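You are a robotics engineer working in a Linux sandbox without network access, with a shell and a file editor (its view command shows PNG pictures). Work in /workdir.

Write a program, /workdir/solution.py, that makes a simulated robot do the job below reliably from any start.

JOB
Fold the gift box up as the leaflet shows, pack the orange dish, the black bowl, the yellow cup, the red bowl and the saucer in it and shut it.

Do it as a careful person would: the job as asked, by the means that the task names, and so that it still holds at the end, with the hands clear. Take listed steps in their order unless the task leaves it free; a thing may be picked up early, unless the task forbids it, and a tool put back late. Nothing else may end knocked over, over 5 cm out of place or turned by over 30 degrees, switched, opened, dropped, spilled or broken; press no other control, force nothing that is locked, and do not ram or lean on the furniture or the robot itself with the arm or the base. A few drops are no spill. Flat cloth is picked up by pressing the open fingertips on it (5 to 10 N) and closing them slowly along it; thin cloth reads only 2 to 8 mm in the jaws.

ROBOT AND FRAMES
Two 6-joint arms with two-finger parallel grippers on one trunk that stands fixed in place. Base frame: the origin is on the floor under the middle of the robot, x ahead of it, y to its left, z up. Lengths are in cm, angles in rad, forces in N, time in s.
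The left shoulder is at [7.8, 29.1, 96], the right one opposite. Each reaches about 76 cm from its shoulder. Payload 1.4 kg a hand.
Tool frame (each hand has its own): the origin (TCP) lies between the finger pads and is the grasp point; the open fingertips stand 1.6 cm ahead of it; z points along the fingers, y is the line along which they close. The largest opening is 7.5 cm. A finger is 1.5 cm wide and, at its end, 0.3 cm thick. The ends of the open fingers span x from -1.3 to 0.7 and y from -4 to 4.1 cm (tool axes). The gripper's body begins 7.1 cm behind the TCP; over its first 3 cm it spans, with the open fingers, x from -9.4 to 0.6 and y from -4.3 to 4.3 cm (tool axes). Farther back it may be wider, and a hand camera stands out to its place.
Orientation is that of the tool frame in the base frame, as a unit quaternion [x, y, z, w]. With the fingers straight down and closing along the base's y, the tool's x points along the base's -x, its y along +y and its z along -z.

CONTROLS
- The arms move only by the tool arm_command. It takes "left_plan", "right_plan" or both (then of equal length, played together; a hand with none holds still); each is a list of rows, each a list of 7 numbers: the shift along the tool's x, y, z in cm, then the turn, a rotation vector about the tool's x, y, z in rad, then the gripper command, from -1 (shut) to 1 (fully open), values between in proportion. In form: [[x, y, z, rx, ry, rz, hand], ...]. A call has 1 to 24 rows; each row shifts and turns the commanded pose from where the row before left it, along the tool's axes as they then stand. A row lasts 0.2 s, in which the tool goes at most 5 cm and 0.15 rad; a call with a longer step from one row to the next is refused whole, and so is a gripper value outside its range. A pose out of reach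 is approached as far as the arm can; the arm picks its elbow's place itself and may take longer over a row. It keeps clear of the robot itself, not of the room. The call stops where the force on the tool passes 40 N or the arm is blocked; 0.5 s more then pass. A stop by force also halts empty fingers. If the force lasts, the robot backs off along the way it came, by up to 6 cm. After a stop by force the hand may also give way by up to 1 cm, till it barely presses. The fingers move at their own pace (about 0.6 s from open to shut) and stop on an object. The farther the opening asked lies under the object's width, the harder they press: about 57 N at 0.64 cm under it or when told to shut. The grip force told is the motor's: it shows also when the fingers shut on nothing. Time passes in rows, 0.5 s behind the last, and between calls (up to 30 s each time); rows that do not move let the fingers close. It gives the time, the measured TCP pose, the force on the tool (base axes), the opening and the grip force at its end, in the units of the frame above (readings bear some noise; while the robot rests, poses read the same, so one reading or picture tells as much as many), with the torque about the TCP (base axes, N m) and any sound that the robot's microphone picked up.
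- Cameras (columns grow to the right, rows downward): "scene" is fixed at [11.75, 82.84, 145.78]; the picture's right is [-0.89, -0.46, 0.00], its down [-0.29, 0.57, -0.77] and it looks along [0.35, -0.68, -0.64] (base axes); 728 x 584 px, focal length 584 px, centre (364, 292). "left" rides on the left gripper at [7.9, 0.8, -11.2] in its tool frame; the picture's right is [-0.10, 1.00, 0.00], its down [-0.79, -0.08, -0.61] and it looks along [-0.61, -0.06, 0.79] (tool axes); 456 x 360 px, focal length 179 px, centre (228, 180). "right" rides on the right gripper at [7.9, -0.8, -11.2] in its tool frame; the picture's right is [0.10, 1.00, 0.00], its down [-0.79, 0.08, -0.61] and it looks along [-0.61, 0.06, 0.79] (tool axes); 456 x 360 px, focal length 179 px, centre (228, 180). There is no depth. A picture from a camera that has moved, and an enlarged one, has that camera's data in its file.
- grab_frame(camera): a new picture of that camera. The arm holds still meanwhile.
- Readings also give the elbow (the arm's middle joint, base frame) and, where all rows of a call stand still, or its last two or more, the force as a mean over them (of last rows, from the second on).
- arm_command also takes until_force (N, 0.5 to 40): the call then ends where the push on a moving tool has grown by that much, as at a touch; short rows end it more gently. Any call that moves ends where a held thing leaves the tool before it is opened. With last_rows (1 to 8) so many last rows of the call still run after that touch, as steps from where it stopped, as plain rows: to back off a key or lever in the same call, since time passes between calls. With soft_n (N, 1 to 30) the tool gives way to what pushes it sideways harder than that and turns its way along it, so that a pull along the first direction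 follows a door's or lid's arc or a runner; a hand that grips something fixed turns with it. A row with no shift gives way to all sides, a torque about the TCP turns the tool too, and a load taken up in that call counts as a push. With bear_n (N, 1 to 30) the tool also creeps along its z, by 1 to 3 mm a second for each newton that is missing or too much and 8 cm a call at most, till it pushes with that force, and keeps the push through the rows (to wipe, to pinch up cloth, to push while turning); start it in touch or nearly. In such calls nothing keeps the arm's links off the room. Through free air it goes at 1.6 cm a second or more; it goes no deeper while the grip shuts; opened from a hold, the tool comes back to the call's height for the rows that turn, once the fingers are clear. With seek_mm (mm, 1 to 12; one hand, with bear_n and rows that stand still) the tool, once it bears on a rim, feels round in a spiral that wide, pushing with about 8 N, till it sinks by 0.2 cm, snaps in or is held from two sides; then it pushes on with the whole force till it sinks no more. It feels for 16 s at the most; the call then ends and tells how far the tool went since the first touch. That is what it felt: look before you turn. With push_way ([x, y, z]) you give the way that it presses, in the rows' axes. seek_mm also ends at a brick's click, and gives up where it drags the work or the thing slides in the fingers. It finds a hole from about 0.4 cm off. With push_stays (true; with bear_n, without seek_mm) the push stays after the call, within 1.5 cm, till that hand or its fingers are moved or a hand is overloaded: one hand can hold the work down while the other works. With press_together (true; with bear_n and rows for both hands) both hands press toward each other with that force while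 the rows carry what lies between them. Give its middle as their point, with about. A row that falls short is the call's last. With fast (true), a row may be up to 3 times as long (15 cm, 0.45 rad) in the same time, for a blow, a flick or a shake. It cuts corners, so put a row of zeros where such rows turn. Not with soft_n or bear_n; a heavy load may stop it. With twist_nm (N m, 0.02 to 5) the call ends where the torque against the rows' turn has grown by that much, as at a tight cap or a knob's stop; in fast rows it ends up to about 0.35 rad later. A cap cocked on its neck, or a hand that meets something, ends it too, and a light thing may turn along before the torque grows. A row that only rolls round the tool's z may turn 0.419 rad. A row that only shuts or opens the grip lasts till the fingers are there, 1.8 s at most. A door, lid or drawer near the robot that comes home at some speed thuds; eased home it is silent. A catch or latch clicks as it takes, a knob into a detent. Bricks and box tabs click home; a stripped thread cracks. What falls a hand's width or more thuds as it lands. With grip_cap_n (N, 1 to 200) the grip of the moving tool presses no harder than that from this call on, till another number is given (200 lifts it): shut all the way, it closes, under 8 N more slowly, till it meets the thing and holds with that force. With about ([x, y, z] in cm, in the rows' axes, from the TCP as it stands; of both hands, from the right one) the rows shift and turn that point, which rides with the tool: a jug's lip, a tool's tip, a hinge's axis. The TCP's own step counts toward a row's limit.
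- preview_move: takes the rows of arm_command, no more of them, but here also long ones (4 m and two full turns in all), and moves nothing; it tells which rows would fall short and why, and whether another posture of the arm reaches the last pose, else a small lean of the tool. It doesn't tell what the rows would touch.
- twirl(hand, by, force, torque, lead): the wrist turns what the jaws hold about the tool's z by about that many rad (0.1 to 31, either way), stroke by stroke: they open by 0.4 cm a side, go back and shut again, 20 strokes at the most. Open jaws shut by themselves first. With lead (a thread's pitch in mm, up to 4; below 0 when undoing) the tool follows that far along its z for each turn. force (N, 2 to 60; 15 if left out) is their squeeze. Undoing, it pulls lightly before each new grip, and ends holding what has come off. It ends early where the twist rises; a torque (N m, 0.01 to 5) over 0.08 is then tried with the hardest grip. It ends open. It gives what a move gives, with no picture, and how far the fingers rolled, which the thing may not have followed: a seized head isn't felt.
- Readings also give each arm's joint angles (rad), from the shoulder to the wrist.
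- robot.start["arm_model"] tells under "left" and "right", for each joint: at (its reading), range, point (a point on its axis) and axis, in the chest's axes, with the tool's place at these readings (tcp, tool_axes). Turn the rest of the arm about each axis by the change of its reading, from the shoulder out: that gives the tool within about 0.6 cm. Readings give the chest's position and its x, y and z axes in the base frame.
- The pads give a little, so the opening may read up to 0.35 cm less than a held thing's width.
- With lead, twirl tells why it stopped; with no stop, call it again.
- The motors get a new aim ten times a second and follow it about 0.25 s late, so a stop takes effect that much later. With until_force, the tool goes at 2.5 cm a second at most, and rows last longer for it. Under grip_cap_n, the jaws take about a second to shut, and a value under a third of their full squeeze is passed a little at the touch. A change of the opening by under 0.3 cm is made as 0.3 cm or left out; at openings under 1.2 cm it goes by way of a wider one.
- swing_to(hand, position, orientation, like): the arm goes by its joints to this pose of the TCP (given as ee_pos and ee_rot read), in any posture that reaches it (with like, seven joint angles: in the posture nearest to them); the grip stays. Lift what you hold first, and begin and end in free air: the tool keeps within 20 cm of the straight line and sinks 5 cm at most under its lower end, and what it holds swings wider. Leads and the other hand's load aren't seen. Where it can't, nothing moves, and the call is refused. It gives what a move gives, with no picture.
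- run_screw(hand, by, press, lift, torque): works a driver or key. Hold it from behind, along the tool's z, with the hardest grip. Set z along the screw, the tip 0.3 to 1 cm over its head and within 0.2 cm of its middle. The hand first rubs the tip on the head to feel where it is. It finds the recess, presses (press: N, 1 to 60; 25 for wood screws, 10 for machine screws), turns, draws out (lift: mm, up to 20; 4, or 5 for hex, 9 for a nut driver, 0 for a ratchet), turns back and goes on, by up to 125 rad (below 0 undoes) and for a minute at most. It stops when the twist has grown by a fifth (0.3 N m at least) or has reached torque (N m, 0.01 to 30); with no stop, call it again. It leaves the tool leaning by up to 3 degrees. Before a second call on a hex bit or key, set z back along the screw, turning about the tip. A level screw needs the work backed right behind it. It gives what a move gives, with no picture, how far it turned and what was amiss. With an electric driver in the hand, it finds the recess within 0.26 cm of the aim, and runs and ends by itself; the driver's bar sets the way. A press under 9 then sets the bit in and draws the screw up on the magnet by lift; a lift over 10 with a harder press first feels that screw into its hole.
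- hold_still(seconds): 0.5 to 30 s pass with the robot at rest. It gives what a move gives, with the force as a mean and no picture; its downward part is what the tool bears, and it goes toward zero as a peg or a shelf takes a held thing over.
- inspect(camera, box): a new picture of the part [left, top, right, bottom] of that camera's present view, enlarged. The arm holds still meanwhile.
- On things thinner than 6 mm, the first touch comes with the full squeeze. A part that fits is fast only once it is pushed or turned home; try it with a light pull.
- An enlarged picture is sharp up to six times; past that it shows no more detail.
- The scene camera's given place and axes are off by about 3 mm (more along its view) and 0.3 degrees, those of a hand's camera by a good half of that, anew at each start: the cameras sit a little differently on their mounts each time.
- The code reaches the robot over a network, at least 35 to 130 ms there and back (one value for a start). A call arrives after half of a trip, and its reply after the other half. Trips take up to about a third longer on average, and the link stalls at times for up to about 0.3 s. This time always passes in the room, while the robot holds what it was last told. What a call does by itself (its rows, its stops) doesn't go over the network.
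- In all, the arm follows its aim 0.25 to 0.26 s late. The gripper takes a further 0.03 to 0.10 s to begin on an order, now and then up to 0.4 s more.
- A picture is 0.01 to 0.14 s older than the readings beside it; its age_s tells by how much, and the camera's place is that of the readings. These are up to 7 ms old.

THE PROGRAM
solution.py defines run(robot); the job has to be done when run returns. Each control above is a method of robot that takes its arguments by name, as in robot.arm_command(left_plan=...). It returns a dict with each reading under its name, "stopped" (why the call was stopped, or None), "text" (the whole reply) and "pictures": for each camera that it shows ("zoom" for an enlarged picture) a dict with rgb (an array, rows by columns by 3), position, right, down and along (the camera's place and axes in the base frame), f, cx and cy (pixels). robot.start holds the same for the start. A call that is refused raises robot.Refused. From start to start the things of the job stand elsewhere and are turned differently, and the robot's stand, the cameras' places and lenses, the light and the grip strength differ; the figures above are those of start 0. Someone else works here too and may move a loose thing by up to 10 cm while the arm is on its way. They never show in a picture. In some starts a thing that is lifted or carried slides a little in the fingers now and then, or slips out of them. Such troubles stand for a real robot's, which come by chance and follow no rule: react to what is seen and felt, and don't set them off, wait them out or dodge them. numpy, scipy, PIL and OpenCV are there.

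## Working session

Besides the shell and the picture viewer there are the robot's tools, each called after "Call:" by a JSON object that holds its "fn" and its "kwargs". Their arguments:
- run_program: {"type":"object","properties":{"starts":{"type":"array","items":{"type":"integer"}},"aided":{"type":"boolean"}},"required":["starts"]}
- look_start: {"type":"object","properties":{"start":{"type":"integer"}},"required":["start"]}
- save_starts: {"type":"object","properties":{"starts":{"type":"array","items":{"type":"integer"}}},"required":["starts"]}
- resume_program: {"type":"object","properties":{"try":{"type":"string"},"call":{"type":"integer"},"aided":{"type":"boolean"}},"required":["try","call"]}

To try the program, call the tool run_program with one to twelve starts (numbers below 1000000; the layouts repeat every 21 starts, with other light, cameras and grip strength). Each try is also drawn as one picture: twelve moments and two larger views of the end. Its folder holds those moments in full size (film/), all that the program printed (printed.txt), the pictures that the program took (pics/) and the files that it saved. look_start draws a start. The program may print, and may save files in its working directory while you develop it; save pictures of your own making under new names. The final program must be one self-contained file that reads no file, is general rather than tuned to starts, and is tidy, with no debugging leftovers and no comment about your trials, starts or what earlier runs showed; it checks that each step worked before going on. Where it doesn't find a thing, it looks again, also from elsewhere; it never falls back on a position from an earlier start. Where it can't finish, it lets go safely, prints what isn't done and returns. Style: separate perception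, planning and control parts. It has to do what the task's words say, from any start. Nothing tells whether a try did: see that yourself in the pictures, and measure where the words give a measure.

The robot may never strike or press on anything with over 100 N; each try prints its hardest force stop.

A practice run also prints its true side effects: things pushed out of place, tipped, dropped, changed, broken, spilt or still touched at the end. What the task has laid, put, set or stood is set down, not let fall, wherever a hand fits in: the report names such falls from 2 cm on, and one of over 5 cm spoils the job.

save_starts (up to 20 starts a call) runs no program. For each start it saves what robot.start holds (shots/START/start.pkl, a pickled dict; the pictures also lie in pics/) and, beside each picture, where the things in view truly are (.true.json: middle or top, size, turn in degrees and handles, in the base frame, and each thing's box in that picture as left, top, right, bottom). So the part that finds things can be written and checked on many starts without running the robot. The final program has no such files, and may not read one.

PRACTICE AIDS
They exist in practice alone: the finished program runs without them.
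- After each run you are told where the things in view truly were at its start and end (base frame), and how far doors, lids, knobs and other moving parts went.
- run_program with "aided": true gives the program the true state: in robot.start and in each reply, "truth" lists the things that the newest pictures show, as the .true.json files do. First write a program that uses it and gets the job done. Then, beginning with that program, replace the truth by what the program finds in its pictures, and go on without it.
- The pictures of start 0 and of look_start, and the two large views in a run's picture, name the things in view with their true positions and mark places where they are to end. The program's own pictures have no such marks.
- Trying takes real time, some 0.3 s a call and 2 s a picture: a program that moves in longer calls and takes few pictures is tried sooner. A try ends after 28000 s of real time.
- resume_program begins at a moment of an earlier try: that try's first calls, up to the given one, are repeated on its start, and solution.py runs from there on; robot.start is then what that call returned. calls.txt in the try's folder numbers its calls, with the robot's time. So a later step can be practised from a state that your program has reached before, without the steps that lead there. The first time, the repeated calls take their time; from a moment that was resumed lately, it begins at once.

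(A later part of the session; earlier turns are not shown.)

Call:
{"fn": "run_program", "kwargs": {"starts": [44,45,46,47,51,53,54,55,56,57,59,60], "aided": true}}

```text
start 44: the program ran to its end; ended at 1539 s after 666 calls; force stops 0; side effects: none; picture: runs/089_start44/film.png
truly, at the start (base frame, cm): gift box middle [39.8, -2.5, 74.1], turned -11.0 degrees; orange dish middle [46.9, -36.1, 74.9], turned -170.0 degrees; gift box inside top [39.8, -2.3, 74.3], turned -11.0 degrees; black bowl middle [63.8, -36.8, 75.0], turned 124.0 degrees; yellow cup middle [27.1, -25.5, 75.1], turned 179.0 degrees; red bowl middle [28.5, 29.6, 75.0], turned -149.0 degrees; saucer middle [35.8, 41.3, 74.8], turned -178.0 degrees; gift box left side middle [29.3, -0.4, 74.1], turned to -0.0 degrees (shut 90.0, open 0.0); gift box left back ear middle [31.4, 10.6, 74.1], turned to 0.0 degrees (shut 90.0, open 0.0); gift box back wall middle [42.0, 8.6, 74.1], turned to -0.0 degrees (shut 90.0, open 0.0); gift box left front ear middle [27.2, -11.5, 74.1], turned to -0.0 degrees (shut 90.0, open 0.0); gift box left lid wing middle [34.6, 21.2, 74.1], turned to 0.0 degrees (shut 90.0, open 0.0); gift box lid middle [44.0, 19.1, 74.1], turned to 0.0 degrees (shut 90.0, open 0.0); gift box front wall middle [37.7, -13.5, 74.1], turned to -0.0 degrees (shut 90.0, open 0.0); gift box wall top middle [37.1, -16.3, 74.1], turned to -0.0 degrees (shut 90.0, open 0.0); gift box right side middle [50.3, -4.5, 74.1], turned to -0.0 degrees (shut 90.0, open 0.0)
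truly, at the end (base frame, cm): gift box middle [37.2, -2.8, 74.1], turned -9.0 degrees; orange dish middle [33.8, 3.2, 75.2], turned 149.0 degrees; gift box inside top [37.2, -2.7, 74.3], turned -9.0 degrees; black bowl middle [40.9, 0.9, 75.3], turned 141.0 degrees; yellow cup middle [34.1, -6.4, 75.4], turned 150.0 degrees; gift box wall top middle [35.9, -11.1, 79.3], turned to 82.9 degrees (shut 90.0, open 0.0); gift box front wall middle [35.9, -11.4, 76.7], turned to 89.5 degrees (shut 90.0, open 0.0); gift box left front ear middle [30.8, -10.3, 76.7], turned to 89.6 degrees (shut 90.0, open 0.0); gift box inner wall middle [36.0, -10.7, 76.8], turned to 96.2 degrees (shut 90.0, open 0.0); gift box lid flap middle [36.1, -10.3, 77.3], turned to 87.8 degrees (shut 90.0, open 0.0)
truly, parts that move: gift box left side turns from 90 (shut) to 0 (open) degrees: -0 at the start, -0 to 138.1 on the way, 89.6 at the end; gift box left back ear turns from 90 (shut) to 0 (open) degrees: 0 at the start, -7.2 to 146.5 on the way, 85.3 at the end; gift box back wall turns from 90 (shut) to 0 (open) degrees: -0 at the start, -1.8 to 37.3 on the way, 37 at the end; gift box left front ear turns from 90 (shut) to 0 (open) degrees: -0 at the start, -7.2 to 147.1 on the way, 89.6 at the end; gift box left lid wing turns from 90 (shut) to 0 (open) degrees: 0 at the start, 0 to 163.6 on the way, 96.7 at the end; gift box lid turns from 90 (shut) to 0 (open) degrees: 0 at the start, -0.9 to 92.3 on the way, 91.8 at the end; gift box front wall turns from 90 (shut) to 0 (open) degrees: -0 at the start, -0.3 to 90.5 on the way, 89.5 at the end; gift box wall top turns from 90 (shut) to 0 (open) degrees: -0 at the start, -0 to 93.3 on the way, 82.9 at the end

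start 45: the program ran to its end; ended at 1635 s after 732 calls; force stops 0; side effects: none; picture: runs/089_start45/film.png
truly, at the start (base frame, cm): gift box middle [51.2, -5.4, 74.1], turned 6.0 degrees; orange dish middle [52.8, -40.8, 74.9], turned -31.0 degrees; gift box inside top [51.1, -5.3, 74.3], turned 6.0 degrees; black bowl middle [50.3, -32.0, 75.0], turned -169.0 degrees; yellow cup middle [30.9, -13.8, 75.1], turned 87.0 degrees; red bowl middle [32.6, 15.7, 75.0], turned 92.0 degrees; saucer middle [62.0, 33.7, 74.8], turned 16.0 degrees; gift box left front ear middle [41.6, -17.7, 74.1], turned to -0.0 degrees (shut 90.0, open 0.0); gift box left side middle [40.5, -6.5, 74.1], turned to -0.0 degrees (shut 90.0, open 0.0); gift box front wall middle [52.3, -16.6, 74.1], turned to -0.0 degrees (shut 90.0, open 0.0); gift box left back ear middle [39.4, 4.7, 74.1], turned to 0.0 degrees (shut 90.0, open 0.0); gift box wall top middle [52.5, -19.5, 74.1], turned to -0.0 degrees (shut 90.0, open 0.0); gift box inner wall middle [52.8, -22.3, 74.1], turned to -0.0 degrees (shut 90.0, open 0.0); gift box left lid wing middle [39.4, 15.8, 74.1], turned to 0.0 degrees (shut 90.0, open 0.0); gift box back wall middle [50.1, 5.7, 74.1], turned to -0.0 degrees (shut 90.0, open 0.0); gift box lid middle [49.0, 16.4, 74.1], turned to 0.0 degrees (shut 90.0, open 0.0)
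truly, at the end (base frame, cm): gift box middle [40.3, 0.3, 74.1], turned -1.0 degrees; orange dish middle [36.7, 4.9, 75.2], turned -136.0 degrees; gift box inside top [40.3, 0.4, 74.3], turned -1.0 degrees; black bowl middle [44.5, -4.2, 75.3], turned -10.0 degrees; yellow cup middle [43.9, 4.9, 75.4], turned 119.0 degrees; red bowl middle [36.6, -3.3, 75.3], turned 135.0 degrees; saucer middle [40.8, 0.9, 75.1], turned -74.0 degrees; gift box left back ear middle [35.1, 8.7, 76.7], turned to 89.4 degrees (shut 90.0, open 0.0); gift box wall top middle [40.2, -8.1, 79.3], turned to 86.5 degrees (shut 90.0, open 0.0); gift box left front ear middle [35.0, -8.0, 76.7], turned to 89.6 degrees (shut 90.0, open 0.0); gift box back wall middle [40.4, 9.0, 76.7], turned to 87.6 degrees (shut 90.0, open 0.0); gift box front wall middle [40.2, -8.4, 76.7], turned to 89.4 degrees (shut 90.0, open 0.0)
truly, parts that move: gift box left front ear turns from 90 (shut) to 0 (open) degrees: -0 at the start, -2.4 to 146.7 on the way, 89.6 at the end; gift box left side turns from 90 (shut) to 0 (open) degrees: -0 at the start, -0 to 135.5 on the way, 89.6 at the end; gift box front wall turns from 90 (shut) to 0 (open) degrees: -0 at the start, -0.3 to 90.5 on the way, 89.4 at the end; gift box left back ear turns from 90 (shut) to 0 (open) degrees: 0 at the start, -2.3 to 147.5 on the way, 89.4 at the end; gift box wall top turns from 90 (shut) to 0 (open) degrees: -0 at the start, -0.5 to 101.4 on the way, 86.5 at the end; gift box inner wall turns from 90 (shut) to 0 (open) degrees: -0 at the start, -2.2 to 99 on the way, 92.6 at the end; gift box left lid wing turns from 90 (shut) to 0 (open) degrees: 0 at the start, 0 to 159.6 on the way, 93.8 at the end; gift box back wall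 turns from 90 (shut) to 0 (open) degrees: -0 at the start, -0.8 to 87.6 on the way, 87.6 at the end

start 46: the program ran to its end; ended at 1748 s after 764 calls; force stops 0; side effects: none; picture: runs/089_start46/film.png
truly, at the start (base frame, cm): gift box middle [44.7, -2.4, 74.1], turned -14.0 degrees; orange dish middle [52.4, -34.6, 74.9], turned -89.0 degrees; gift box inside top [44.8, -2.3, 74.3], turned -14.0 degrees; black bowl middle [60.9, -31.2, 75.0], turned 56.0 degrees; yellow cup middle [39.5, -29.2, 75.1], turned -43.0 degrees; red bowl middle [43.8, 39.5, 75.0], turned -51.0 degrees; saucer middle [34.6, 34.2, 74.8], turned -95.0 degrees; gift box lid flap middle [52.5, 28.8, 74.1], turned to 0.0 degrees (shut 90.0, open 0.0); gift box left lid wing middle [40.7, 21.5, 74.1], turned to 0.0 degrees (shut 90.0, open 0.0); gift box lid middle [50.0, 18.8, 74.1], turned to 0.0 degrees (shut 90.0, open 0.0); gift box inner wall middle [40.6, -18.9, 74.1], turned to -0.0 degrees (shut 90.0, open 0.0); gift box left back ear middle [37.0, 11.0, 74.1], turned to 0.0 degrees (shut 90.0, open 0.0)
truly, at the end (base frame, cm): gift box middle [44.3, -0.9, 74.1], turned 1.0 degrees; orange dish middle [40.6, 3.8, 75.2], turned -179.0 degrees; gift box inside top [44.3, -0.7, 74.3], turned 1.0 degrees; yellow cup middle [40.8, -4.7, 75.4], turned 1.0 degrees; red bowl middle [48.2, 4.6, 75.3], turned 145.0 degrees; saucer middle [44.3, 0.1, 75.1], turned -68.0 degrees; gift box left front ear middle [39.2, -9.3, 76.7], turned to 89.6 degrees (shut 90.0, open 0.0); gift box wall top middle [44.4, -9.2, 79.3], turned to 82.5 degrees (shut 90.0, open 0.0)
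truly, parts that move: gift box lid flap turns from 90 (shut) to 0 (open) degrees: 0 at the start, 0 to 126.5 on the way, 87.4 at the end; gift box left lid wing turns from 90 (shut) to 0 (open) degrees: 0 at the start, 0 to 160.6 on the way, 94.9 at the end; gift box lid turns from 90 (shut) to 0 (open) degrees: 0 at the start, -1 to 92.3 on the way, 92.3 at the end; gift box inner wall turns from 90 (shut) to 0 (open) degrees: -0 at the start, -1 to 110.1 on the way, 96.6 at the end; gift box left back ear turns from 90 (shut) to 0 (open) degrees: 0 at the start, -20.5 to 147.2 on the way, 85.8 at the end; gift box left side turns from 90 (shut) to 0 (open) degrees: -0 at the start, -0 to 145.4 on the way, 89.6 at the end; gift box left front ear turns from 90 (shut) to 0 (open) degrees: -0 at the start, -20.2 to 146.7 on the way, 89.6 at the end; gift box front wall turns from 90 (shut) to 0 (open) degrees: -0 at the start, -0.3 to 90.5 on the way, 89.5 at the end

start 47: the program ran to its end; ended at 1690 s after 725 calls; force stops 0; side effects: none; picture: runs/089_start47/film.png
truly, at the start (base frame, cm): gift box middle [29.5, -4.0, 74.1], turned 22.0 degrees; orange dish middle [48.4, -44.5, 74.9], turned 110.0 degrees; gift box inside top [29.4, -3.9, 74.3], turned 22.0 degrees; black bowl middle [39.1, -26.2, 75.0], turned 80.0 degrees; yellow cup middle [58.6, -30.3, 75.1], turned 22.0 degrees; red bowl middle [28.2, 33.3, 75.0], turned 31.0 degrees; saucer middle [47.9, 40.2, 74.8], turned 143.0 degrees; gift box right back ear middle [35.2, 10.4, 74.1], turned to 0.0 degrees (shut 90.0, open 0.0); gift box inner wall middle [35.9, -19.7, 74.1], turned to -0.0 degrees (shut 90.0, open 0.0); gift box wall top middle [34.9, -17.1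, 74.1], turned to -0.0 degrees (shut 90.0, open 0.0); gift box front wall middle [33.8, -14.4, 74.1], turned to -0.0 degrees (shut 90.0, open 0.0); gift box back wall middle [25.2, 6.4, 74.1], turned to -0.0 degrees (shut 90.0, open 0.0); gift box right lid wing middle [30.0, 20.2, 74.1], turned to 0.0 degrees (shut 90.0, open 0.0); gift box left front ear middle [23.9, -18.5, 74.1], turned to -0.0 degrees (shut 90.0, open 0.0); gift box lid middle [21.2, 16.3, 74.1], turned to -0.0 degrees (shut 90.0, open 0.0); gift box right side middle [39.4, 0.0, 74.1], turned to -0.0 degrees (shut 90.0, open 0.0)
truly, at the end (base frame, cm): gift box middle [30.5, 11.5, 74.1], turned -8.0 degrees; gift box inside top [30.5, 11.7, 74.3], turned -8.0 degrees; red bowl middle [27.9, 16.8, 75.3], turned -36.0 degrees; gift box left back ear middle [26.3, 20.5, 76.7], turned to 89.4 degrees (shut 90.0, open 0.0); gift box back wall middle [31.7, 20.2, 76.7], turned to 87.6 degrees (shut 90.0, open 0.0); gift box lid middle [30.6, 12.2, 79.2], turned to 92.7 degrees (shut 90.0, open 0.0); gift box left lid wing middle [23.1, 12.9, 77.2], turned to 94.2 degrees (shut 90.0, open 0.0); gift box left side middle [22.4, 12.6, 76.7], turned to 89.6 degrees (shut 90.0, open 0.0); gift box right side middle [38.6, 10.4, 76.7], turned to 89.6 degrees (shut 90.0, open 0.0)
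truly, parts that move: gift box right back ear turns from 90 (shut) to 0 (open) degrees: 0 at the start, -16.6 to 145.1 on the way, 89.4 at the end; gift box inner wall turns from 90 (shut) to 0 (open) degrees: -0 at the start, -0.1 to 100 on the way, 92.6 at the end; gift box wall top turns from 90 (shut) to 0 (open) degrees: -0 at the start, -0 to 96.6 on the way, 86.6 at the end; gift box front wall turns from 90 (shut) to 0 (open) degrees: -0 at the start, -0.2 to 90.5 on the way, 89.4 at the end; gift box back wall turns from 90 (shut) to 0 (open) degrees: -0 at the start, -0.5 to 90.6 on the way, 87.6 at the end; gift box right lid wing turns from 90 (shut) to 0 (open) degrees: 0 at the start, 0 to 168.1 on the way, 99.6 at the end; gift box left front ear turns from 90 (shut) to 0 (open) degrees: -0 at the start, -17.5 to 147.2 on the way, 89.6 at the end; gift box lid turns from 90 (shut) to 0 (open) degrees: -0 at the start, -1.4 to 92.7 on the way, 92.7 at the end

start 51: the program ran to its end; ended at 1788 s after 803 calls; force stops 2, the hardest at 40 N; side effects: none; picture: runs/089_start51/film.png
truly, at the start (base frame, cm): gift box middle [43.9, -7.2, 74.1], turned 12.0 degrees; orange dish middle [53.6, -37.1, 74.9], turned -129.0 degrees; gift box inside top [43.9, -7.0, 74.3], turned 12.0 degrees; black bowl middle [34.3, -36.7, 75.0], turned 159.0 degrees; yellow cup middle [57.1, -29.7, 75.1], turned -83.0 degrees; red bowl middle [39.4, 33.4, 75.0], turned -132.0 degrees; saucer middle [40.1, 48.9, 74.8], turned -29.0 degrees; gift box lid flap middle [37.0, 24.2, 74.1], turned to 0.0 degrees (shut 90.0, open 0.0); gift box right lid wing middle [48.6, 16.6, 74.1], turned to 0.0 degrees (shut 90.0, open 0.0); gift box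 lid middle [39.2, 14.2, 74.1], turned to 0.0 degrees (shut 90.0, open 0.0); gift box left front ear middle [35.9, -20.5, 74.1], turned to -0.0 degrees (shut 90.0, open 0.0); gift box left lid wing middle [29.7, 12.4, 74.1], turned to 0.0 degrees (shut 90.0, open 0.0); gift box inner wall middle [47.6, -23.8, 74.1], turned to -0.0 degrees (shut 90.0, open 0.0); gift box wall top middle [47.0, -21.0, 74.1], turned to -0.0 degrees (shut 90.0, open 0.0)
truly, at the end (base frame, cm): gift box middle [44.0, 0.3, 74.1], turned 11.0 degrees; orange dish middle [39.5, 4.3, 75.2], turned 137.0 degrees; gift box inside top [44.0, 0.5, 74.3], turned 11.0 degrees; black bowl middle [48.7, -2.6, 75.3], turned -53.0 degrees; yellow cup middle [42.2, -4.0, 75.4], turned -99.0 degrees; red bowl middle [47.0, 6.0, 75.3], turned 95.0 degrees; saucer middle [44.0, 0.6, 75.1], turned -124.0 degrees; gift box left back ear middle [37.2, 7.5, 76.7], turned to 89.4 degrees (shut 90.0, open 0.0); gift box back wall middle [42.4, 8.9, 76.7], turned to 87.5 degrees (shut 90.0, open 0.0)
truly, parts that move: gift box lid flap turns from 90 (shut) to 0 (open) degrees: 0 at the start, 0 to 127.6 on the way, 87.6 at the end; gift box right lid wing turns from 90 (shut) to 0 (open) degrees: 0 at the start, 0 to 166.7 on the way, 98.7 at the end; gift box lid turns from 90 (shut) to 0 (open) degrees: 0 at the start, -1.2 to 93.5 on the way, 92 at the end; gift box left front ear turns from 90 (shut) to 0 (open) degrees: -0 at the start, -9.6 to 146.4 on the way, 89.6 at the end; gift box left lid wing turns from 90 (shut) to 0 (open) degrees: 0 at the start, 0 to 165.2 on the way, 97.3 at the end; gift box inner wall turns from 90 (shut) to 0 (open) degrees: -0 at the start, -0.1 to 100.9 on the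 way, 95.7 at the end; gift box wall top turns from 90 (shut) to 0 (open) degrees: -0 at the start, -0 to 101.6 on the way, 83.4 at the end; gift box left side turns from 90 (shut) to 0 (open) degrees: -0 at the start, -0 to 140.8 on the way, 89.6 at the end

start 53: the program ran to its end; ended at 1724 s after 767 calls; force stops 0; side effects: none; picture: runs/089_start53/film.png
truly, at the start (base frame, cm): gift box middle [51.8, -9.2, 74.1], turned 19.0 degrees; orange dish middle [48.4, -34.7, 74.9], turned 5.0 degrees; gift box inside top [51.7, -9.0, 74.3], turned 19.0 degrees; black bowl middle [72.3, -36.2, 75.0], turned 138.0 degrees; yellow cup middle [60.5, -34.8, 75.1], turned 158.0 degrees; red bowl middle [57.8, 27.0, 75.0], turned 52.0 degrees; saucer middle [75.0, 30.9, 74.8], turned 150.0 degrees; gift box left lid wing middle [35.5, 8.8, 74.1], turned to 0.0 degrees (shut 90.0, open 0.0); gift box lid middle [44.8, 11.6, 74.1], turned to 0.0 degrees (shut 90.0, open 0.0); gift box left back ear middle [38.1, -2.0, 74.1], turned to 0.0 degrees (shut 90.0, open 0.0); gift box lid flap middle [41.5, 21.3, 74.1], turned to 0.0 degrees (shut 90.0, open 0.0); gift box back wall middle [48.2, 1.5, 74.1], turned to -0.0 degrees (shut 90.0, open 0.0); gift box right lid wing middle [53.9, 15.0, 74.1], turned to 0.0 degrees (shut 90.0, open 0.0); gift box left side middle [41.6, -12.6, 74.1], turned to -0.0 degrees (shut 90.0, open 0.0); gift box right back ear middle [58.4, 4.9, 74.1], turned to 0.0 degrees (shut 90.0, open 0.0); gift box right side middle [62.0, -5.7, 74.1], turned to -0.0 degrees (shut 90.0, open 0.0)
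truly, at the end (base frame, cm): gift box middle [47.1, 3.6, 74.1], turned 9.0 degrees; orange dish middle [44.0, -0.9, 75.2], turned 55.0 degrees; gift box inside top [47.0, 3.8, 74.3], turned 9.0 degrees; black bowl middle [42.8, 8.2, 75.3], turned 115.0 degrees; yellow cup middle [50.4, 0.1, 75.4], turned -66.0 degrees; red bowl middle [49.7, 9.2, 75.3], turned 110.0 degrees; saucer middle [46.0, 4.5, 75.1], turned 61.0 degrees; gift box left back ear middle [40.5, 11.0, 76.7], turned to 89.4 degrees (shut 90.0, open 0.0); gift box back wall middle [45.7, 12.2, 76.7], turned to 87.6 degrees (shut 90.0, open 0.0)
truly, parts that move: gift box left lid wing turns from 90 (shut) to 0 (open) degrees: 0 at the start, 0 to 165.4 on the way, 97.5 at the end; gift box lid turns from 90 (shut) to 0 (open) degrees: 0 at the start, -1.2 to 92.5 on the way, 92.5 at the end; gift box left back ear turns from 90 (shut) to 0 (open) degrees: 0 at the start, -18.8 to 144.2 on the way, 89.4 at the end; gift box lid flap turns from 90 (shut) to 0 (open) degrees: 0 at the start, 0 to 130.9 on the way, 87.2 at the end; gift box back wall turns from 90 (shut) to 0 (open) degrees: -0 at the start, -0.7 to 90.5 on the way, 87.6 at the end; gift box right lid wing turns from 90 (shut) to 0 (open) degrees: 0 at the start, 0 to 164.7 on the way, 97.9 at the end; gift box left side turns from 90 (shut) to 0 (open) degrees: -0 at the start, -0 to 144.6 on the way, 89.6 at the end; gift box right back ear turns from 90 (shut) to 0 (open) degrees: 0 at the start, -17.1 to 145.4 on the way, 85.6 at the end

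start 54: the program ran to its end; ended at 1526 s after 654 calls; force stops 0; side effects: none; picture: runs/089_start54/film.png
truly, at the start (base frame, cm): gift box middle [29.0, -5.3, 74.1], turned -2.0 degrees; gift box inside top [29.0, -5.2, 74.3], turned -2.0 degrees; black bowl middle [50.5, -42.7, 75.0], turned -93.0 degrees; yellow cup middle [29.2, -35.4, 75.1], turned -56.0 degrees; red bowl middle [24.3, 41.3, 75.0], turned -146.0 degrees; saucer middle [43.3, 30.5, 74.8], turned -75.0 degrees; gift box right front ear middle [39.3, -16.9, 74.1], turned to -0.0 degrees (shut 90.0, open 0.0); gift box wall top middle [28.6, -19.5, 74.1], turned to -0.0 degrees (shut 90.0, open 0.0); gift box front wall middle [28.6, -16.6, 74.1], turned to -0.0 degrees (shut 90.0, open 0.0); gift box inner wall middle [28.5, -22.3, 74.1], turned to -0.0 degrees (shut 90.0, open 0.0); gift box right side middle [39.7, -5.7, 74.1], turned to -0.0 degrees (shut 90.0, open 0.0); gift box left front ear middle [17.9, -16.3, 74.1], turned to -0.0 degrees (shut 90.0, open 0.0); gift box left side middle [18.3, -5.0, 74.1], turned to -0.0 degrees (shut 90.0, open 0.0); gift box lid flap middle [30.0, 26.8, 74.1], turned to 0.0 degrees (shut 90.0, open 0.0); gift box right back ear middle [40.0, 5.5, 74.1], turned to 0.0 degrees (shut 90.0, open 0.0); gift box back wall middle [29.3, 5.9, 74.1], turned to -0.0 degrees (shut 90.0, open 0.0)
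truly, at the end (base frame, cm): gift box middle [34.6, -7.6, 74.1], turned -8.0 degrees; orange dish middle [31.7, -2.4, 75.2], turned -80.0 degrees; gift box inside top [34.6, -7.5, 74.3], turned -8.0 degrees; black bowl middle [38.1, -12.7, 75.3], turned 4.0 degrees; yellow cup middle [30.2, -10.7, 75.4], turned -55.0 degrees; red bowl middle [39.3, -3.2, 75.3], turned 140.0 degrees; saucer middle [34.9, -6.9, 75.1], turned -165.0 degrees; gift box wall top middle [33.4, -15.9, 79.3], turned to 83.9 degrees (shut 90.0, open 0.0); gift box front wall middle [33.4, -16.2, 76.7], turned to 89.5 degrees (shut 90.0, open 0.0); gift box left front ear middle [28.2, -15.1, 76.7], turned to 89.6 degrees (shut 90.0, open 0.0); gift box inner wall middle [33.5, -15.5, 76.8], turned to 95.2 degrees (shut 90.0, open 0.0); gift box lid flap middle [33.5, -15.1, 77.1], turned to 87.2 degrees (shut 90.0, open 0.0); gift box lid middle [34.7, -6.9, 79.2], turned to 92.5 degrees (shut 90.0, open 0.0); gift box left lid wing middle [27.3, -6.2, 77.3], turned to 98.0 degrees (shut 90.0, open 0.0); gift box left side middle [26.5, -6.5, 76.7], turned to 89.6 degrees (shut 90.0, open 0.0)
truly, parts that move: gift box right front ear turns from 90 (shut) to 0 (open) degrees: -0 at the start, -11.1 to 146.5 on the way, 89.6 at the end; gift box wall top turns from 90 (shut) to 0 (open) degrees: -0 at the start, -0 to 101.7 on the way, 83.9 at the end; gift box front wall turns from 90 (shut) to 0 (open) degrees: -0 at the start, -0.2 to 90.5 on the way, 89.5 at the end; gift box inner wall turns from 90 (shut) to 0 (open) degrees: -0 at the start, -0.7 to 110.3 on the way, 95.2 at the end; gift box right side turns from 90 (shut) to 0 (open) degrees: -0 at the start, -0 to 141.6 on the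 way, 89.6 at the end; gift box left front ear turns from 90 (shut) to 0 (open) degrees: -0 at the start, -15.5 to 147.3 on the way, 89.6 at the end; gift box left side turns from 90 (shut) to 0 (open) degrees: -0 at the start, -0 to 143.5 on the way, 89.6 at the end; gift box lid flap turns from 90 (shut) to 0 (open) degrees: 0 at the start, 0 to 127 on the way, 87.2 at the end

start 55: the program ran to its end; ended at 1716 s after 764 calls; force stops 0; side effects: none; picture: runs/089_start55/film.png
truly, at the start (base frame, cm): gift box middle [46.7, -8.6, 74.1], turned 11.0 degrees; orange dish middle [40.8, -37.9, 74.9], turned -76.0 degrees; gift box inside top [46.6, -8.4, 74.3], turned 11.0 degrees; black bowl middle [31.0, -29.6, 75.0], turned 138.0 degrees; yellow cup middle [72.0, -30.0, 75.1], turned 108.0 degrees; red bowl middle [31.2, 30.7, 75.0], turned 173.0 degrees; saucer middle [65.3, 42.0, 74.8], turned -60.0 degrees; gift box left back ear middle [34.0, 0.3, 74.1], turned to 0.0 degrees (shut 90.0, open 0.0); gift box left lid wing middle [32.9, 11.4, 74.1], turned to 0.0 degrees (shut 90.0, open 0.0); gift box lid middle [42.5, 13.0, 74.1], turned to 0.0 degrees (shut 90.0, open 0.0); gift box left front ear middle [38.3, -21.7, 74.1], turned to -0.0 degrees (shut 90.0, open 0.0); gift box back wall middle [44.5, 2.5, 74.1], turned to -0.0 degrees (shut 90.0, open 0.0); gift box left side middle [36.2, -10.6, 74.1], turned to -0.0 degrees (shut 90.0, open 0.0); gift box lid flap middle [40.5, 23.0, 74.1], turned to 0.0 degrees (shut 90.0, open 0.0); gift box front wall middle [48.8, -19.6, 74.1], turned to -0.0 degrees (shut 90.0, open 0.0); gift box wall top middle [49.4, -22.4, 74.1], turned to -0.0 degrees (shut 90.0, open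 0.0)
truly, at the end (base frame, cm): gift box middle [37.7, -4.1, 74.1], turned -10.0 degrees; gift box inside top [37.7, -4.0, 74.3], turned -10.0 degrees; yellow cup middle [33.2, -7.8, 75.4], turned -131.0 degrees; gift box wall top middle [36.2, -12.4, 79.3], turned to 86.9 degrees (shut 90.0, open 0.0); gift box front wall middle [36.1, -12.7, 76.7], turned to 89.4 degrees (shut 90.0, open 0.0); gift box inner wall middle [36.2, -12.0, 76.8], turned to 92.3 degrees (shut 90.0, open 0.0); gift box lid flap middle [36.3, -11.6, 77.0], turned to 86.9 degrees (shut 90.0, open 0.0)
truly, parts that move: gift box left back ear turns from 90 (shut) to 0 (open) degrees: 0 at the start, -20.8 to 147.3 on the way, 85.9 at the end; gift box left lid wing turns from 90 (shut) to 0 (open) degrees: 0 at the start, 0 to 167.3 on the way, 98.8 at the end; gift box lid turns from 90 (shut) to 0 (open) degrees: 0 at the start, -0.9 to 92.9 on the way, 92.9 at the end; gift box left front ear turns from 90 (shut) to 0 (open) degrees: -0 at the start, -20.5 to 147.2 on the way, 89.6 at the end; gift box back wall turns from 90 (shut) to 0 (open) degrees: -0 at the start, -1.6 to 38.5 on the way, 38 at the end; gift box left side turns from 90 (shut) to 0 (open) degrees: -0 at the start, -0 to 145.5 on the way, 89.6 at the end; gift box lid flap turns from 90 (shut) to 0 (open) degrees: 0 at the start, 0 to 127.5 on the way, 86.9 at the end; gift box front wall turns from 90 (shut) to 0 (open) degrees: -0 at the start, -0.3 to 90.5 on the way, 89.4 at the end

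start 56: the program ran to its end; ended at 1515 s after 656 calls; force stops 0; side effects: none; picture: runs/089_start56/film.png
truly, at the start (base frame, cm): gift box middle [48.1, -16.6, 74.1], turned -16.0 degrees; orange dish middle [37.0, -42.9, 74.9], turned 39.0 degrees; gift box inside top [48.1, -16.4, 74.3], turned -16.0 degrees; black bowl middle [43.7, -51.9, 75.0], turned 136.0 degrees; yellow cup middle [45.1, -41.3, 75.1], turned -38.0 degrees; red bowl middle [59.2, 31.5, 75.0], turned -141.0 degrees; saucer middle [36.8, 18.1, 74.8], turned -75.0 degrees; gift box left back ear middle [40.7, -2.9, 74.1], turned to 0.0 degrees (shut 90.0, open 0.0); gift box left lid wing middle [44.7, 7.5, 74.1], turned to 0.0 degrees (shut 90.0, open 0.0); gift box left side middle [37.7, -13.7, 74.1], turned to -0.0 degrees (shut 90.0, open 0.0); gift box back wall middle [51.1, -5.7, 74.1], turned to -0.0 degrees (shut 90.0, open 0.0); gift box lid middle [53.9, 4.6, 74.1], turned to 0.0 degrees (shut 90.0, open 0.0); gift box left front ear middle [34.7, -24.5, 74.1], turned to -0.0 degrees (shut 90.0, open 0.0); gift box lid flap middle [56.6, 14.4, 74.1], turned to 0.0 degrees (shut 90.0, open 0.0); gift box inner wall middle [43.5, -32.9, 74.1], turned to -0.0 degrees (shut 90.0, open 0.0); gift box front wall middle [45.1, -27.4, 74.1], turned to -0.0 degrees (shut 90.0, open 0.0)
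truly, at the end (base frame, cm): gift box middle [37.6, -2.1, 74.1], turned -11.0 degrees; orange dish middle [34.6, 3.7, 75.2], turned -8.0 degrees; gift box inside top [37.6, -1.9, 74.3], turned -11.0 degrees; black bowl middle [40.5, -6.9, 75.3], turned -92.0 degrees; yellow cup middle [33.0, -5.1, 75.4], turned 4.0 degrees; saucer middle [37.1, -1.2, 75.1], turned 78.0 degrees; gift box wall top middle [36.1, -10.3, 79.3], turned to 88.1 degrees (shut 90.0, open 0.0); gift box front wall middle [36.0, -10.6, 76.7], turned to 89.4 degrees (shut 90.0, open 0.0); gift box left front ear middle [30.9, -9.3, 76.7], turned to 89.6 degrees (shut 90.0, open 0.0); gift box inner wall middle [36.1, -9.9, 76.8], turned to 91.1 degrees (shut 90.0, open 0.0); gift box lid flap middle [36.2, -9.5, 77.3], turned to 87.7 degrees (shut 90.0, open 0.0); gift box left back ear middle [33.9, 7.1, 76.7], turned to 89.4 degrees (shut 90.0, open 0.0); gift box back wall middle [39.2, 6.6, 76.7], turned to 87.5 degrees (shut 90.0, open 0.0)
truly, parts that move: gift box left back ear turns from 90 (shut) to 0 (open) degrees: 0 at the start, -31.7 to 147.1 on the way, 89.4 at the end; gift box left lid wing turns from 90 (shut) to 0 (open) degrees: 0 at the start, 0 to 164.5 on the way, 97.1 at the end; gift box left side turns from 90 (shut) to 0 (open) degrees: -0 at the start, -0 to 149.3 on the way, 89.7 at the end; gift box back wall turns from 90 (shut) to 0 (open) degrees: -0 at the start, -4.3 to 87.5 on the way, 87.5 at the end; gift box lid turns from 90 (shut) to 0 (open) degrees: 0 at the start, -1.3 to 92.5 on the way, 91.9 at the end; gift box left front ear turns from 90 (shut) to 0 (open) degrees: -0 at the start, -31.2 to 147.5 on the way, 89.6 at the end; gift box lid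 flap turns from 90 (shut) to 0 (open) degrees: 0 at the start, 0 to 131.1 on the way, 87.7 at the end; gift box inner wall turns from 90 (shut) to 0 (open) degrees: -0 at the start, -0.8 to 109 on the way, 91.1 at the end

start 57: the program ran to its end; ended at 1823 s after 778 calls; force stops 0; side effects: none; picture: runs/089_start57/film.png
truly, at the start (base frame, cm): gift box middle [49.4, -4.7, 74.1], turned 7.0 degrees; orange dish middle [45.8, -30.5, 74.9], turned -124.0 degrees; gift box inside top [49.4, -4.5, 74.3], turned 7.0 degrees; black bowl middle [72.3, -35.3, 75.0], turned 88.0 degrees; yellow cup middle [44.6, -38.6, 75.1], turned -158.0 degrees; red bowl middle [54.9, 39.7, 75.0], turned -21.0 degrees; saucer middle [42.3, 36.7, 74.8], turned -15.0 degrees; gift box left front ear middle [40.2, -17.2, 74.1], turned to -0.0 degrees (shut 90.0, open 0.0); gift box left side middle [38.8, -6.1, 74.1], turned to -0.0 degrees (shut 90.0, open 0.0); gift box front wall middle [50.8, -15.9, 74.1], turned to -0.0 degrees (shut 90.0, open 0.0); gift box wall top middle [51.2, -18.7, 74.1], turned to -0.0 degrees (shut 90.0, open 0.0); gift box left lid wing middle [37.0, 16.1, 74.1], turned to 0.0 degrees (shut 90.0, open 0.0); gift box inner wall middle [51.5, -21.5, 74.1], turned to -0.0 degrees (shut 90.0, open 0.0); gift box left back ear middle [37.4, 5.0, 74.1], turned to 0.0 degrees (shut 90.0, open 0.0); gift box lid middle [46.6, 17.0, 74.1], turned to 0.0 degrees (shut 90.0, open 0.0); gift box back wall middle [48.0, 6.4, 74.1], turned to -0.0 degrees (shut 90.0, open 0.0)
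truly, at the end (base frame, cm): gift box middle [46.7, 0.6, 74.1], turned 1.0 degrees; orange dish middle [50.7, -2.6, 75.2], turned 22.0 degrees; gift box inside top [46.7, 0.8, 74.3], turned 1.0 degrees; black bowl middle [43.3, -3.5, 75.3], turned 131.0 degrees; yellow cup middle [42.9, 5.3, 75.4], turned 141.0 degrees; red bowl middle [50.6, 5.6, 75.3], turned -63.0 degrees; saucer middle [47.1, 0.9, 75.1], turned -134.0 degrees; gift box left back ear middle [41.3, 8.9, 76.7], turned to 89.5 degrees (shut 90.0, open 0.0)
truly, parts that move: gift box left front ear turns from 90 (shut) to 0 (open) degrees: -0 at the start, -7 to 147.5 on the way, 89.6 at the end; gift box left side turns from 90 (shut) to 0 (open) degrees: -0 at the start, -0 to 139.6 on the way, 89.6 at the end; gift box front wall turns from 90 (shut) to 0 (open) degrees: -0 at the start, -0.5 to 90.5 on the way, 89.5 at the end; gift box wall top turns from 90 (shut) to 0 (open) degrees: -0 at the start, -1.4 to 99.7 on the way, 86.1 at the end; gift box left lid wing turns from 90 (shut) to 0 (open) degrees: 0 at the start, 0 to 167 on the way, 99.2 at the end; gift box inner wall turns from 90 (shut) to 0 (open) degrees: -0 at the start, -0 to 102.1 on the way, 93.1 at the end; gift box left back ear turns from 90 (shut) to 0 (open) degrees: 0 at the start, -7.3 to 146.7 on the way, 89.5 at the end; gift box lid turns from 90 (shut) to 0 (open) degrees: 0 at the start, -1 to 93.7 on the way, 93.7 at the end

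start 59: the program ran to its end; ended at 1577 s after 704 calls; force stops 0; side effects: none; picture: runs/089_start59/film.png
truly, at the start (base frame, cm): gift box middle [50.0, -9.0, 74.1], turned -16.0 degrees; orange dish middle [50.1, -37.1, 74.9], turned 125.0 degrees; gift box inside top [50.1, -8.8, 74.3], turned -16.0 degrees; black bowl middle [33.1, -26.4, 75.0], turned -53.0 degrees; yellow cup middle [35.6, -45.6, 75.1], turned 33.0 degrees; red bowl middle [45.7, 41.7, 75.0], turned 123.0 degrees; saucer middle [47.7, 28.5, 74.8], turned 4.0 degrees; gift box left back ear middle [42.9, 4.8, 74.1], turned to 0.0 degrees (shut 90.0, open 0.0); gift box left lid wing middle [47.0, 15.1, 74.1], turned to 0.0 degrees (shut 90.0, open 0.0); gift box left side middle [39.7, -5.9, 74.1], turned to -0.0 degrees (shut 90.0, open 0.0); gift box back wall middle [53.2, 1.8, 74.1], turned to -0.0 degrees (shut 90.0, open 0.0); gift box lid middle [56.2, 12.1, 74.1], turned to 0.0 degrees (shut 90.0, open 0.0); gift box left front ear middle [36.6, -16.7, 74.1], turned to -0.0 degrees (shut 90.0, open 0.0); gift box lid flap middle [59.1, 21.9, 74.1], turned to 0.0 degrees (shut 90.0, open 0.0); gift box front wall middle [46.8, -19.7, 74.1], turned to -0.0 degrees (shut 90.0, open 0.0); gift box right back ear middle [63.4, -1.3, 74.1], turned to 0.0 degrees (shut 90.0, open 0.0)
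truly, at the end (base frame, cm): gift box middle [44.7, -0.7, 74.1], turned 1.0 degrees; orange dish middle [41.3, 4.1, 75.2], turned 83.0 degrees; gift box inside top [44.7, -0.6, 74.3], turned 1.0 degrees; red bowl middle [48.1, 3.9, 75.3], turned -7.0 degrees; saucer middle [44.4, -0.2, 75.1], turned -112.0 degrees; gift box wall top middle [44.8, -9.1, 79.3], turned to 85.1 degrees (shut 90.0, open 0.0); gift box left back ear middle [39.2, 7.5, 76.7], turned to 89.4 degrees (shut 90.0, open 0.0)
truly, parts that move: gift box left back ear turns from 90 (shut) to 0 (open) degrees: 0 at the start, -9.8 to 146.4 on the way, 89.4 at the end; gift box left lid wing turns from 90 (shut) to 0 (open) degrees: 0 at the start, 0 to 166.7 on the way, 98.3 at the end; gift box left side turns from 90 (shut) to 0 (open) degrees: -0 at the start, -0 to 139.6 on the way, 89.6 at the end; gift box back wall turns from 90 (shut) to 0 (open) degrees: -0 at the start, -2.8 to 37.6 on the way, 37.5 at the end; gift box lid turns from 90 (shut) to 0 (open) degrees: 0 at the start, -1.3 to 91.8 on the way, 91.7 at the end; gift box left front ear turns from 90 (shut) to 0 (open) degrees: -0 at the start, -9.8 to 147 on the way, 89.6 at the end; gift box lid flap turns from 90 (shut) to 0 (open) degrees: 0 at the start, 0 to 136.2 on the way, 87.9 at the end; gift box front wall turns from 90 (shut) to 0 (open) degrees: -0 at the start, -0.2 to 90.5 on the way, 89.5 at the end

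start 60: the program ran to its end; ended at 1531 s after 688 calls; force stops 0; side effects: none; picture: runs/089_start60/film.png
truly, at the start (base frame, cm): gift box middle [51.8, 2.6, 74.1], turned 25.0 degrees; orange dish middle [36.8, -24.2, 74.9], turned -56.0 degrees; gift box inside top [51.7, 2.7, 74.3], turned 25.0 degrees; black bowl middle [47.6, -36.3, 75.0], turned -155.0 degrees; yellow cup middle [69.4, -21.4, 75.1], turned 77.0 degrees; red bowl middle [44.4, 44.8, 75.0], turned -105.0 degrees; saucer middle [52.5, 40.9, 74.8], turned -20.0 degrees; gift box left front ear middle [46.9, -12.2, 74.1], turned to -0.0 degrees (shut 90.0, open 0.0); gift box left side middle [42.1, -2.0, 74.1], turned to -0.0 degrees (shut 90.0, open 0.0); gift box lid flap middle [38.1, 31.7, 74.1], turned to 0.0 degrees (shut 90.0, open 0.0); gift box front wall middle [56.5, -7.6, 74.1], turned to -0.0 degrees (shut 90.0, open 0.0); gift box wall top middle [57.8, -10.2, 74.1], turned to -0.0 degrees (shut 90.0, open 0.0); gift box inner wall middle [59.0, -12.8, 74.1], turned to -0.0 degrees (shut 90.0, open 0.0); gift box left back ear middle [37.3, 8.1, 74.1], turned to 0.0 degrees (shut 90.0, open 0.0); gift box left lid wing middle [33.6, 18.6, 74.1], turned to 0.0 degrees (shut 90.0, open 0.0); gift box lid middle [42.5, 22.4, 74.1], turned to 0.0 degrees (shut 90.0, open 0.0)
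truly, at the end (base frame, cm): gift box middle [43.5, -0.6, 74.1], turned 0.0 degrees; orange dish middle [40.9, 3.4, 75.2], turned -99.0 degrees; gift box inside top [43.5, -0.5, 74.3], turned 0.0 degrees; black bowl middle [47.6, -5.5, 75.3], turned -2.0 degrees; yellow cup middle [39.6, -5.5, 75.4], turned 115.0 degrees; red bowl middle [48.1, 4.5, 75.3], turned 126.0 degrees; saucer middle [43.8, -1.9, 75.1], turned -114.0 degrees; gift box left front ear middle [38.2, -8.9, 76.7], turned to 89.6 degrees (shut 90.0, open 0.0); gift box wall top middle [43.4, -9.0, 79.3], turned to 87.9 degrees (shut 90.0, open 0.0); gift box front wall middle [43.4, -9.3, 76.7], turned to 89.4 degrees (shut 90.0, open 0.0); gift box left back ear middle [38.2, 7.7, 76.7], turned to 89.4 degrees (shut 90.0, open 0.0)
truly, parts that move: gift box left front ear turns from 90 (shut) to 0 (open) degrees: -0 at the start, -9.2 to 148.4 on the way, 89.6 at the end; gift box left side turns from 90 (shut) to 0 (open) degrees: -0 at the start, -0 to 140.7 on the way, 89.6 at the end; gift box lid flap turns from 90 (shut) to 0 (open) degrees: 0 at the start, 0 to 128.4 on the way, 87.7 at the end; gift box front wall turns from 90 (shut) to 0 (open) degrees: -0 at the start, -0.3 to 90.5 on the way, 89.4 at the end; gift box wall top turns from 90 (shut) to 0 (open) degrees: -0 at the start, -1.1 to 97.1 on the way, 87.9 at the end; gift box inner wall turns from 90 (shut) to 0 (open) degrees: -0 at the start, -0 to 100.9 on the way, 91.3 at the end; gift box left back ear turns from 90 (shut) to 0 (open) degrees: 0 at the start, -9.5 to 147.1 on the way, 89.4 at the end; gift box left lid wing turns from 90 (shut) to 0 (open) degrees: 0 at the start, 0 to 157.8 on the way, 93 at the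 end
```

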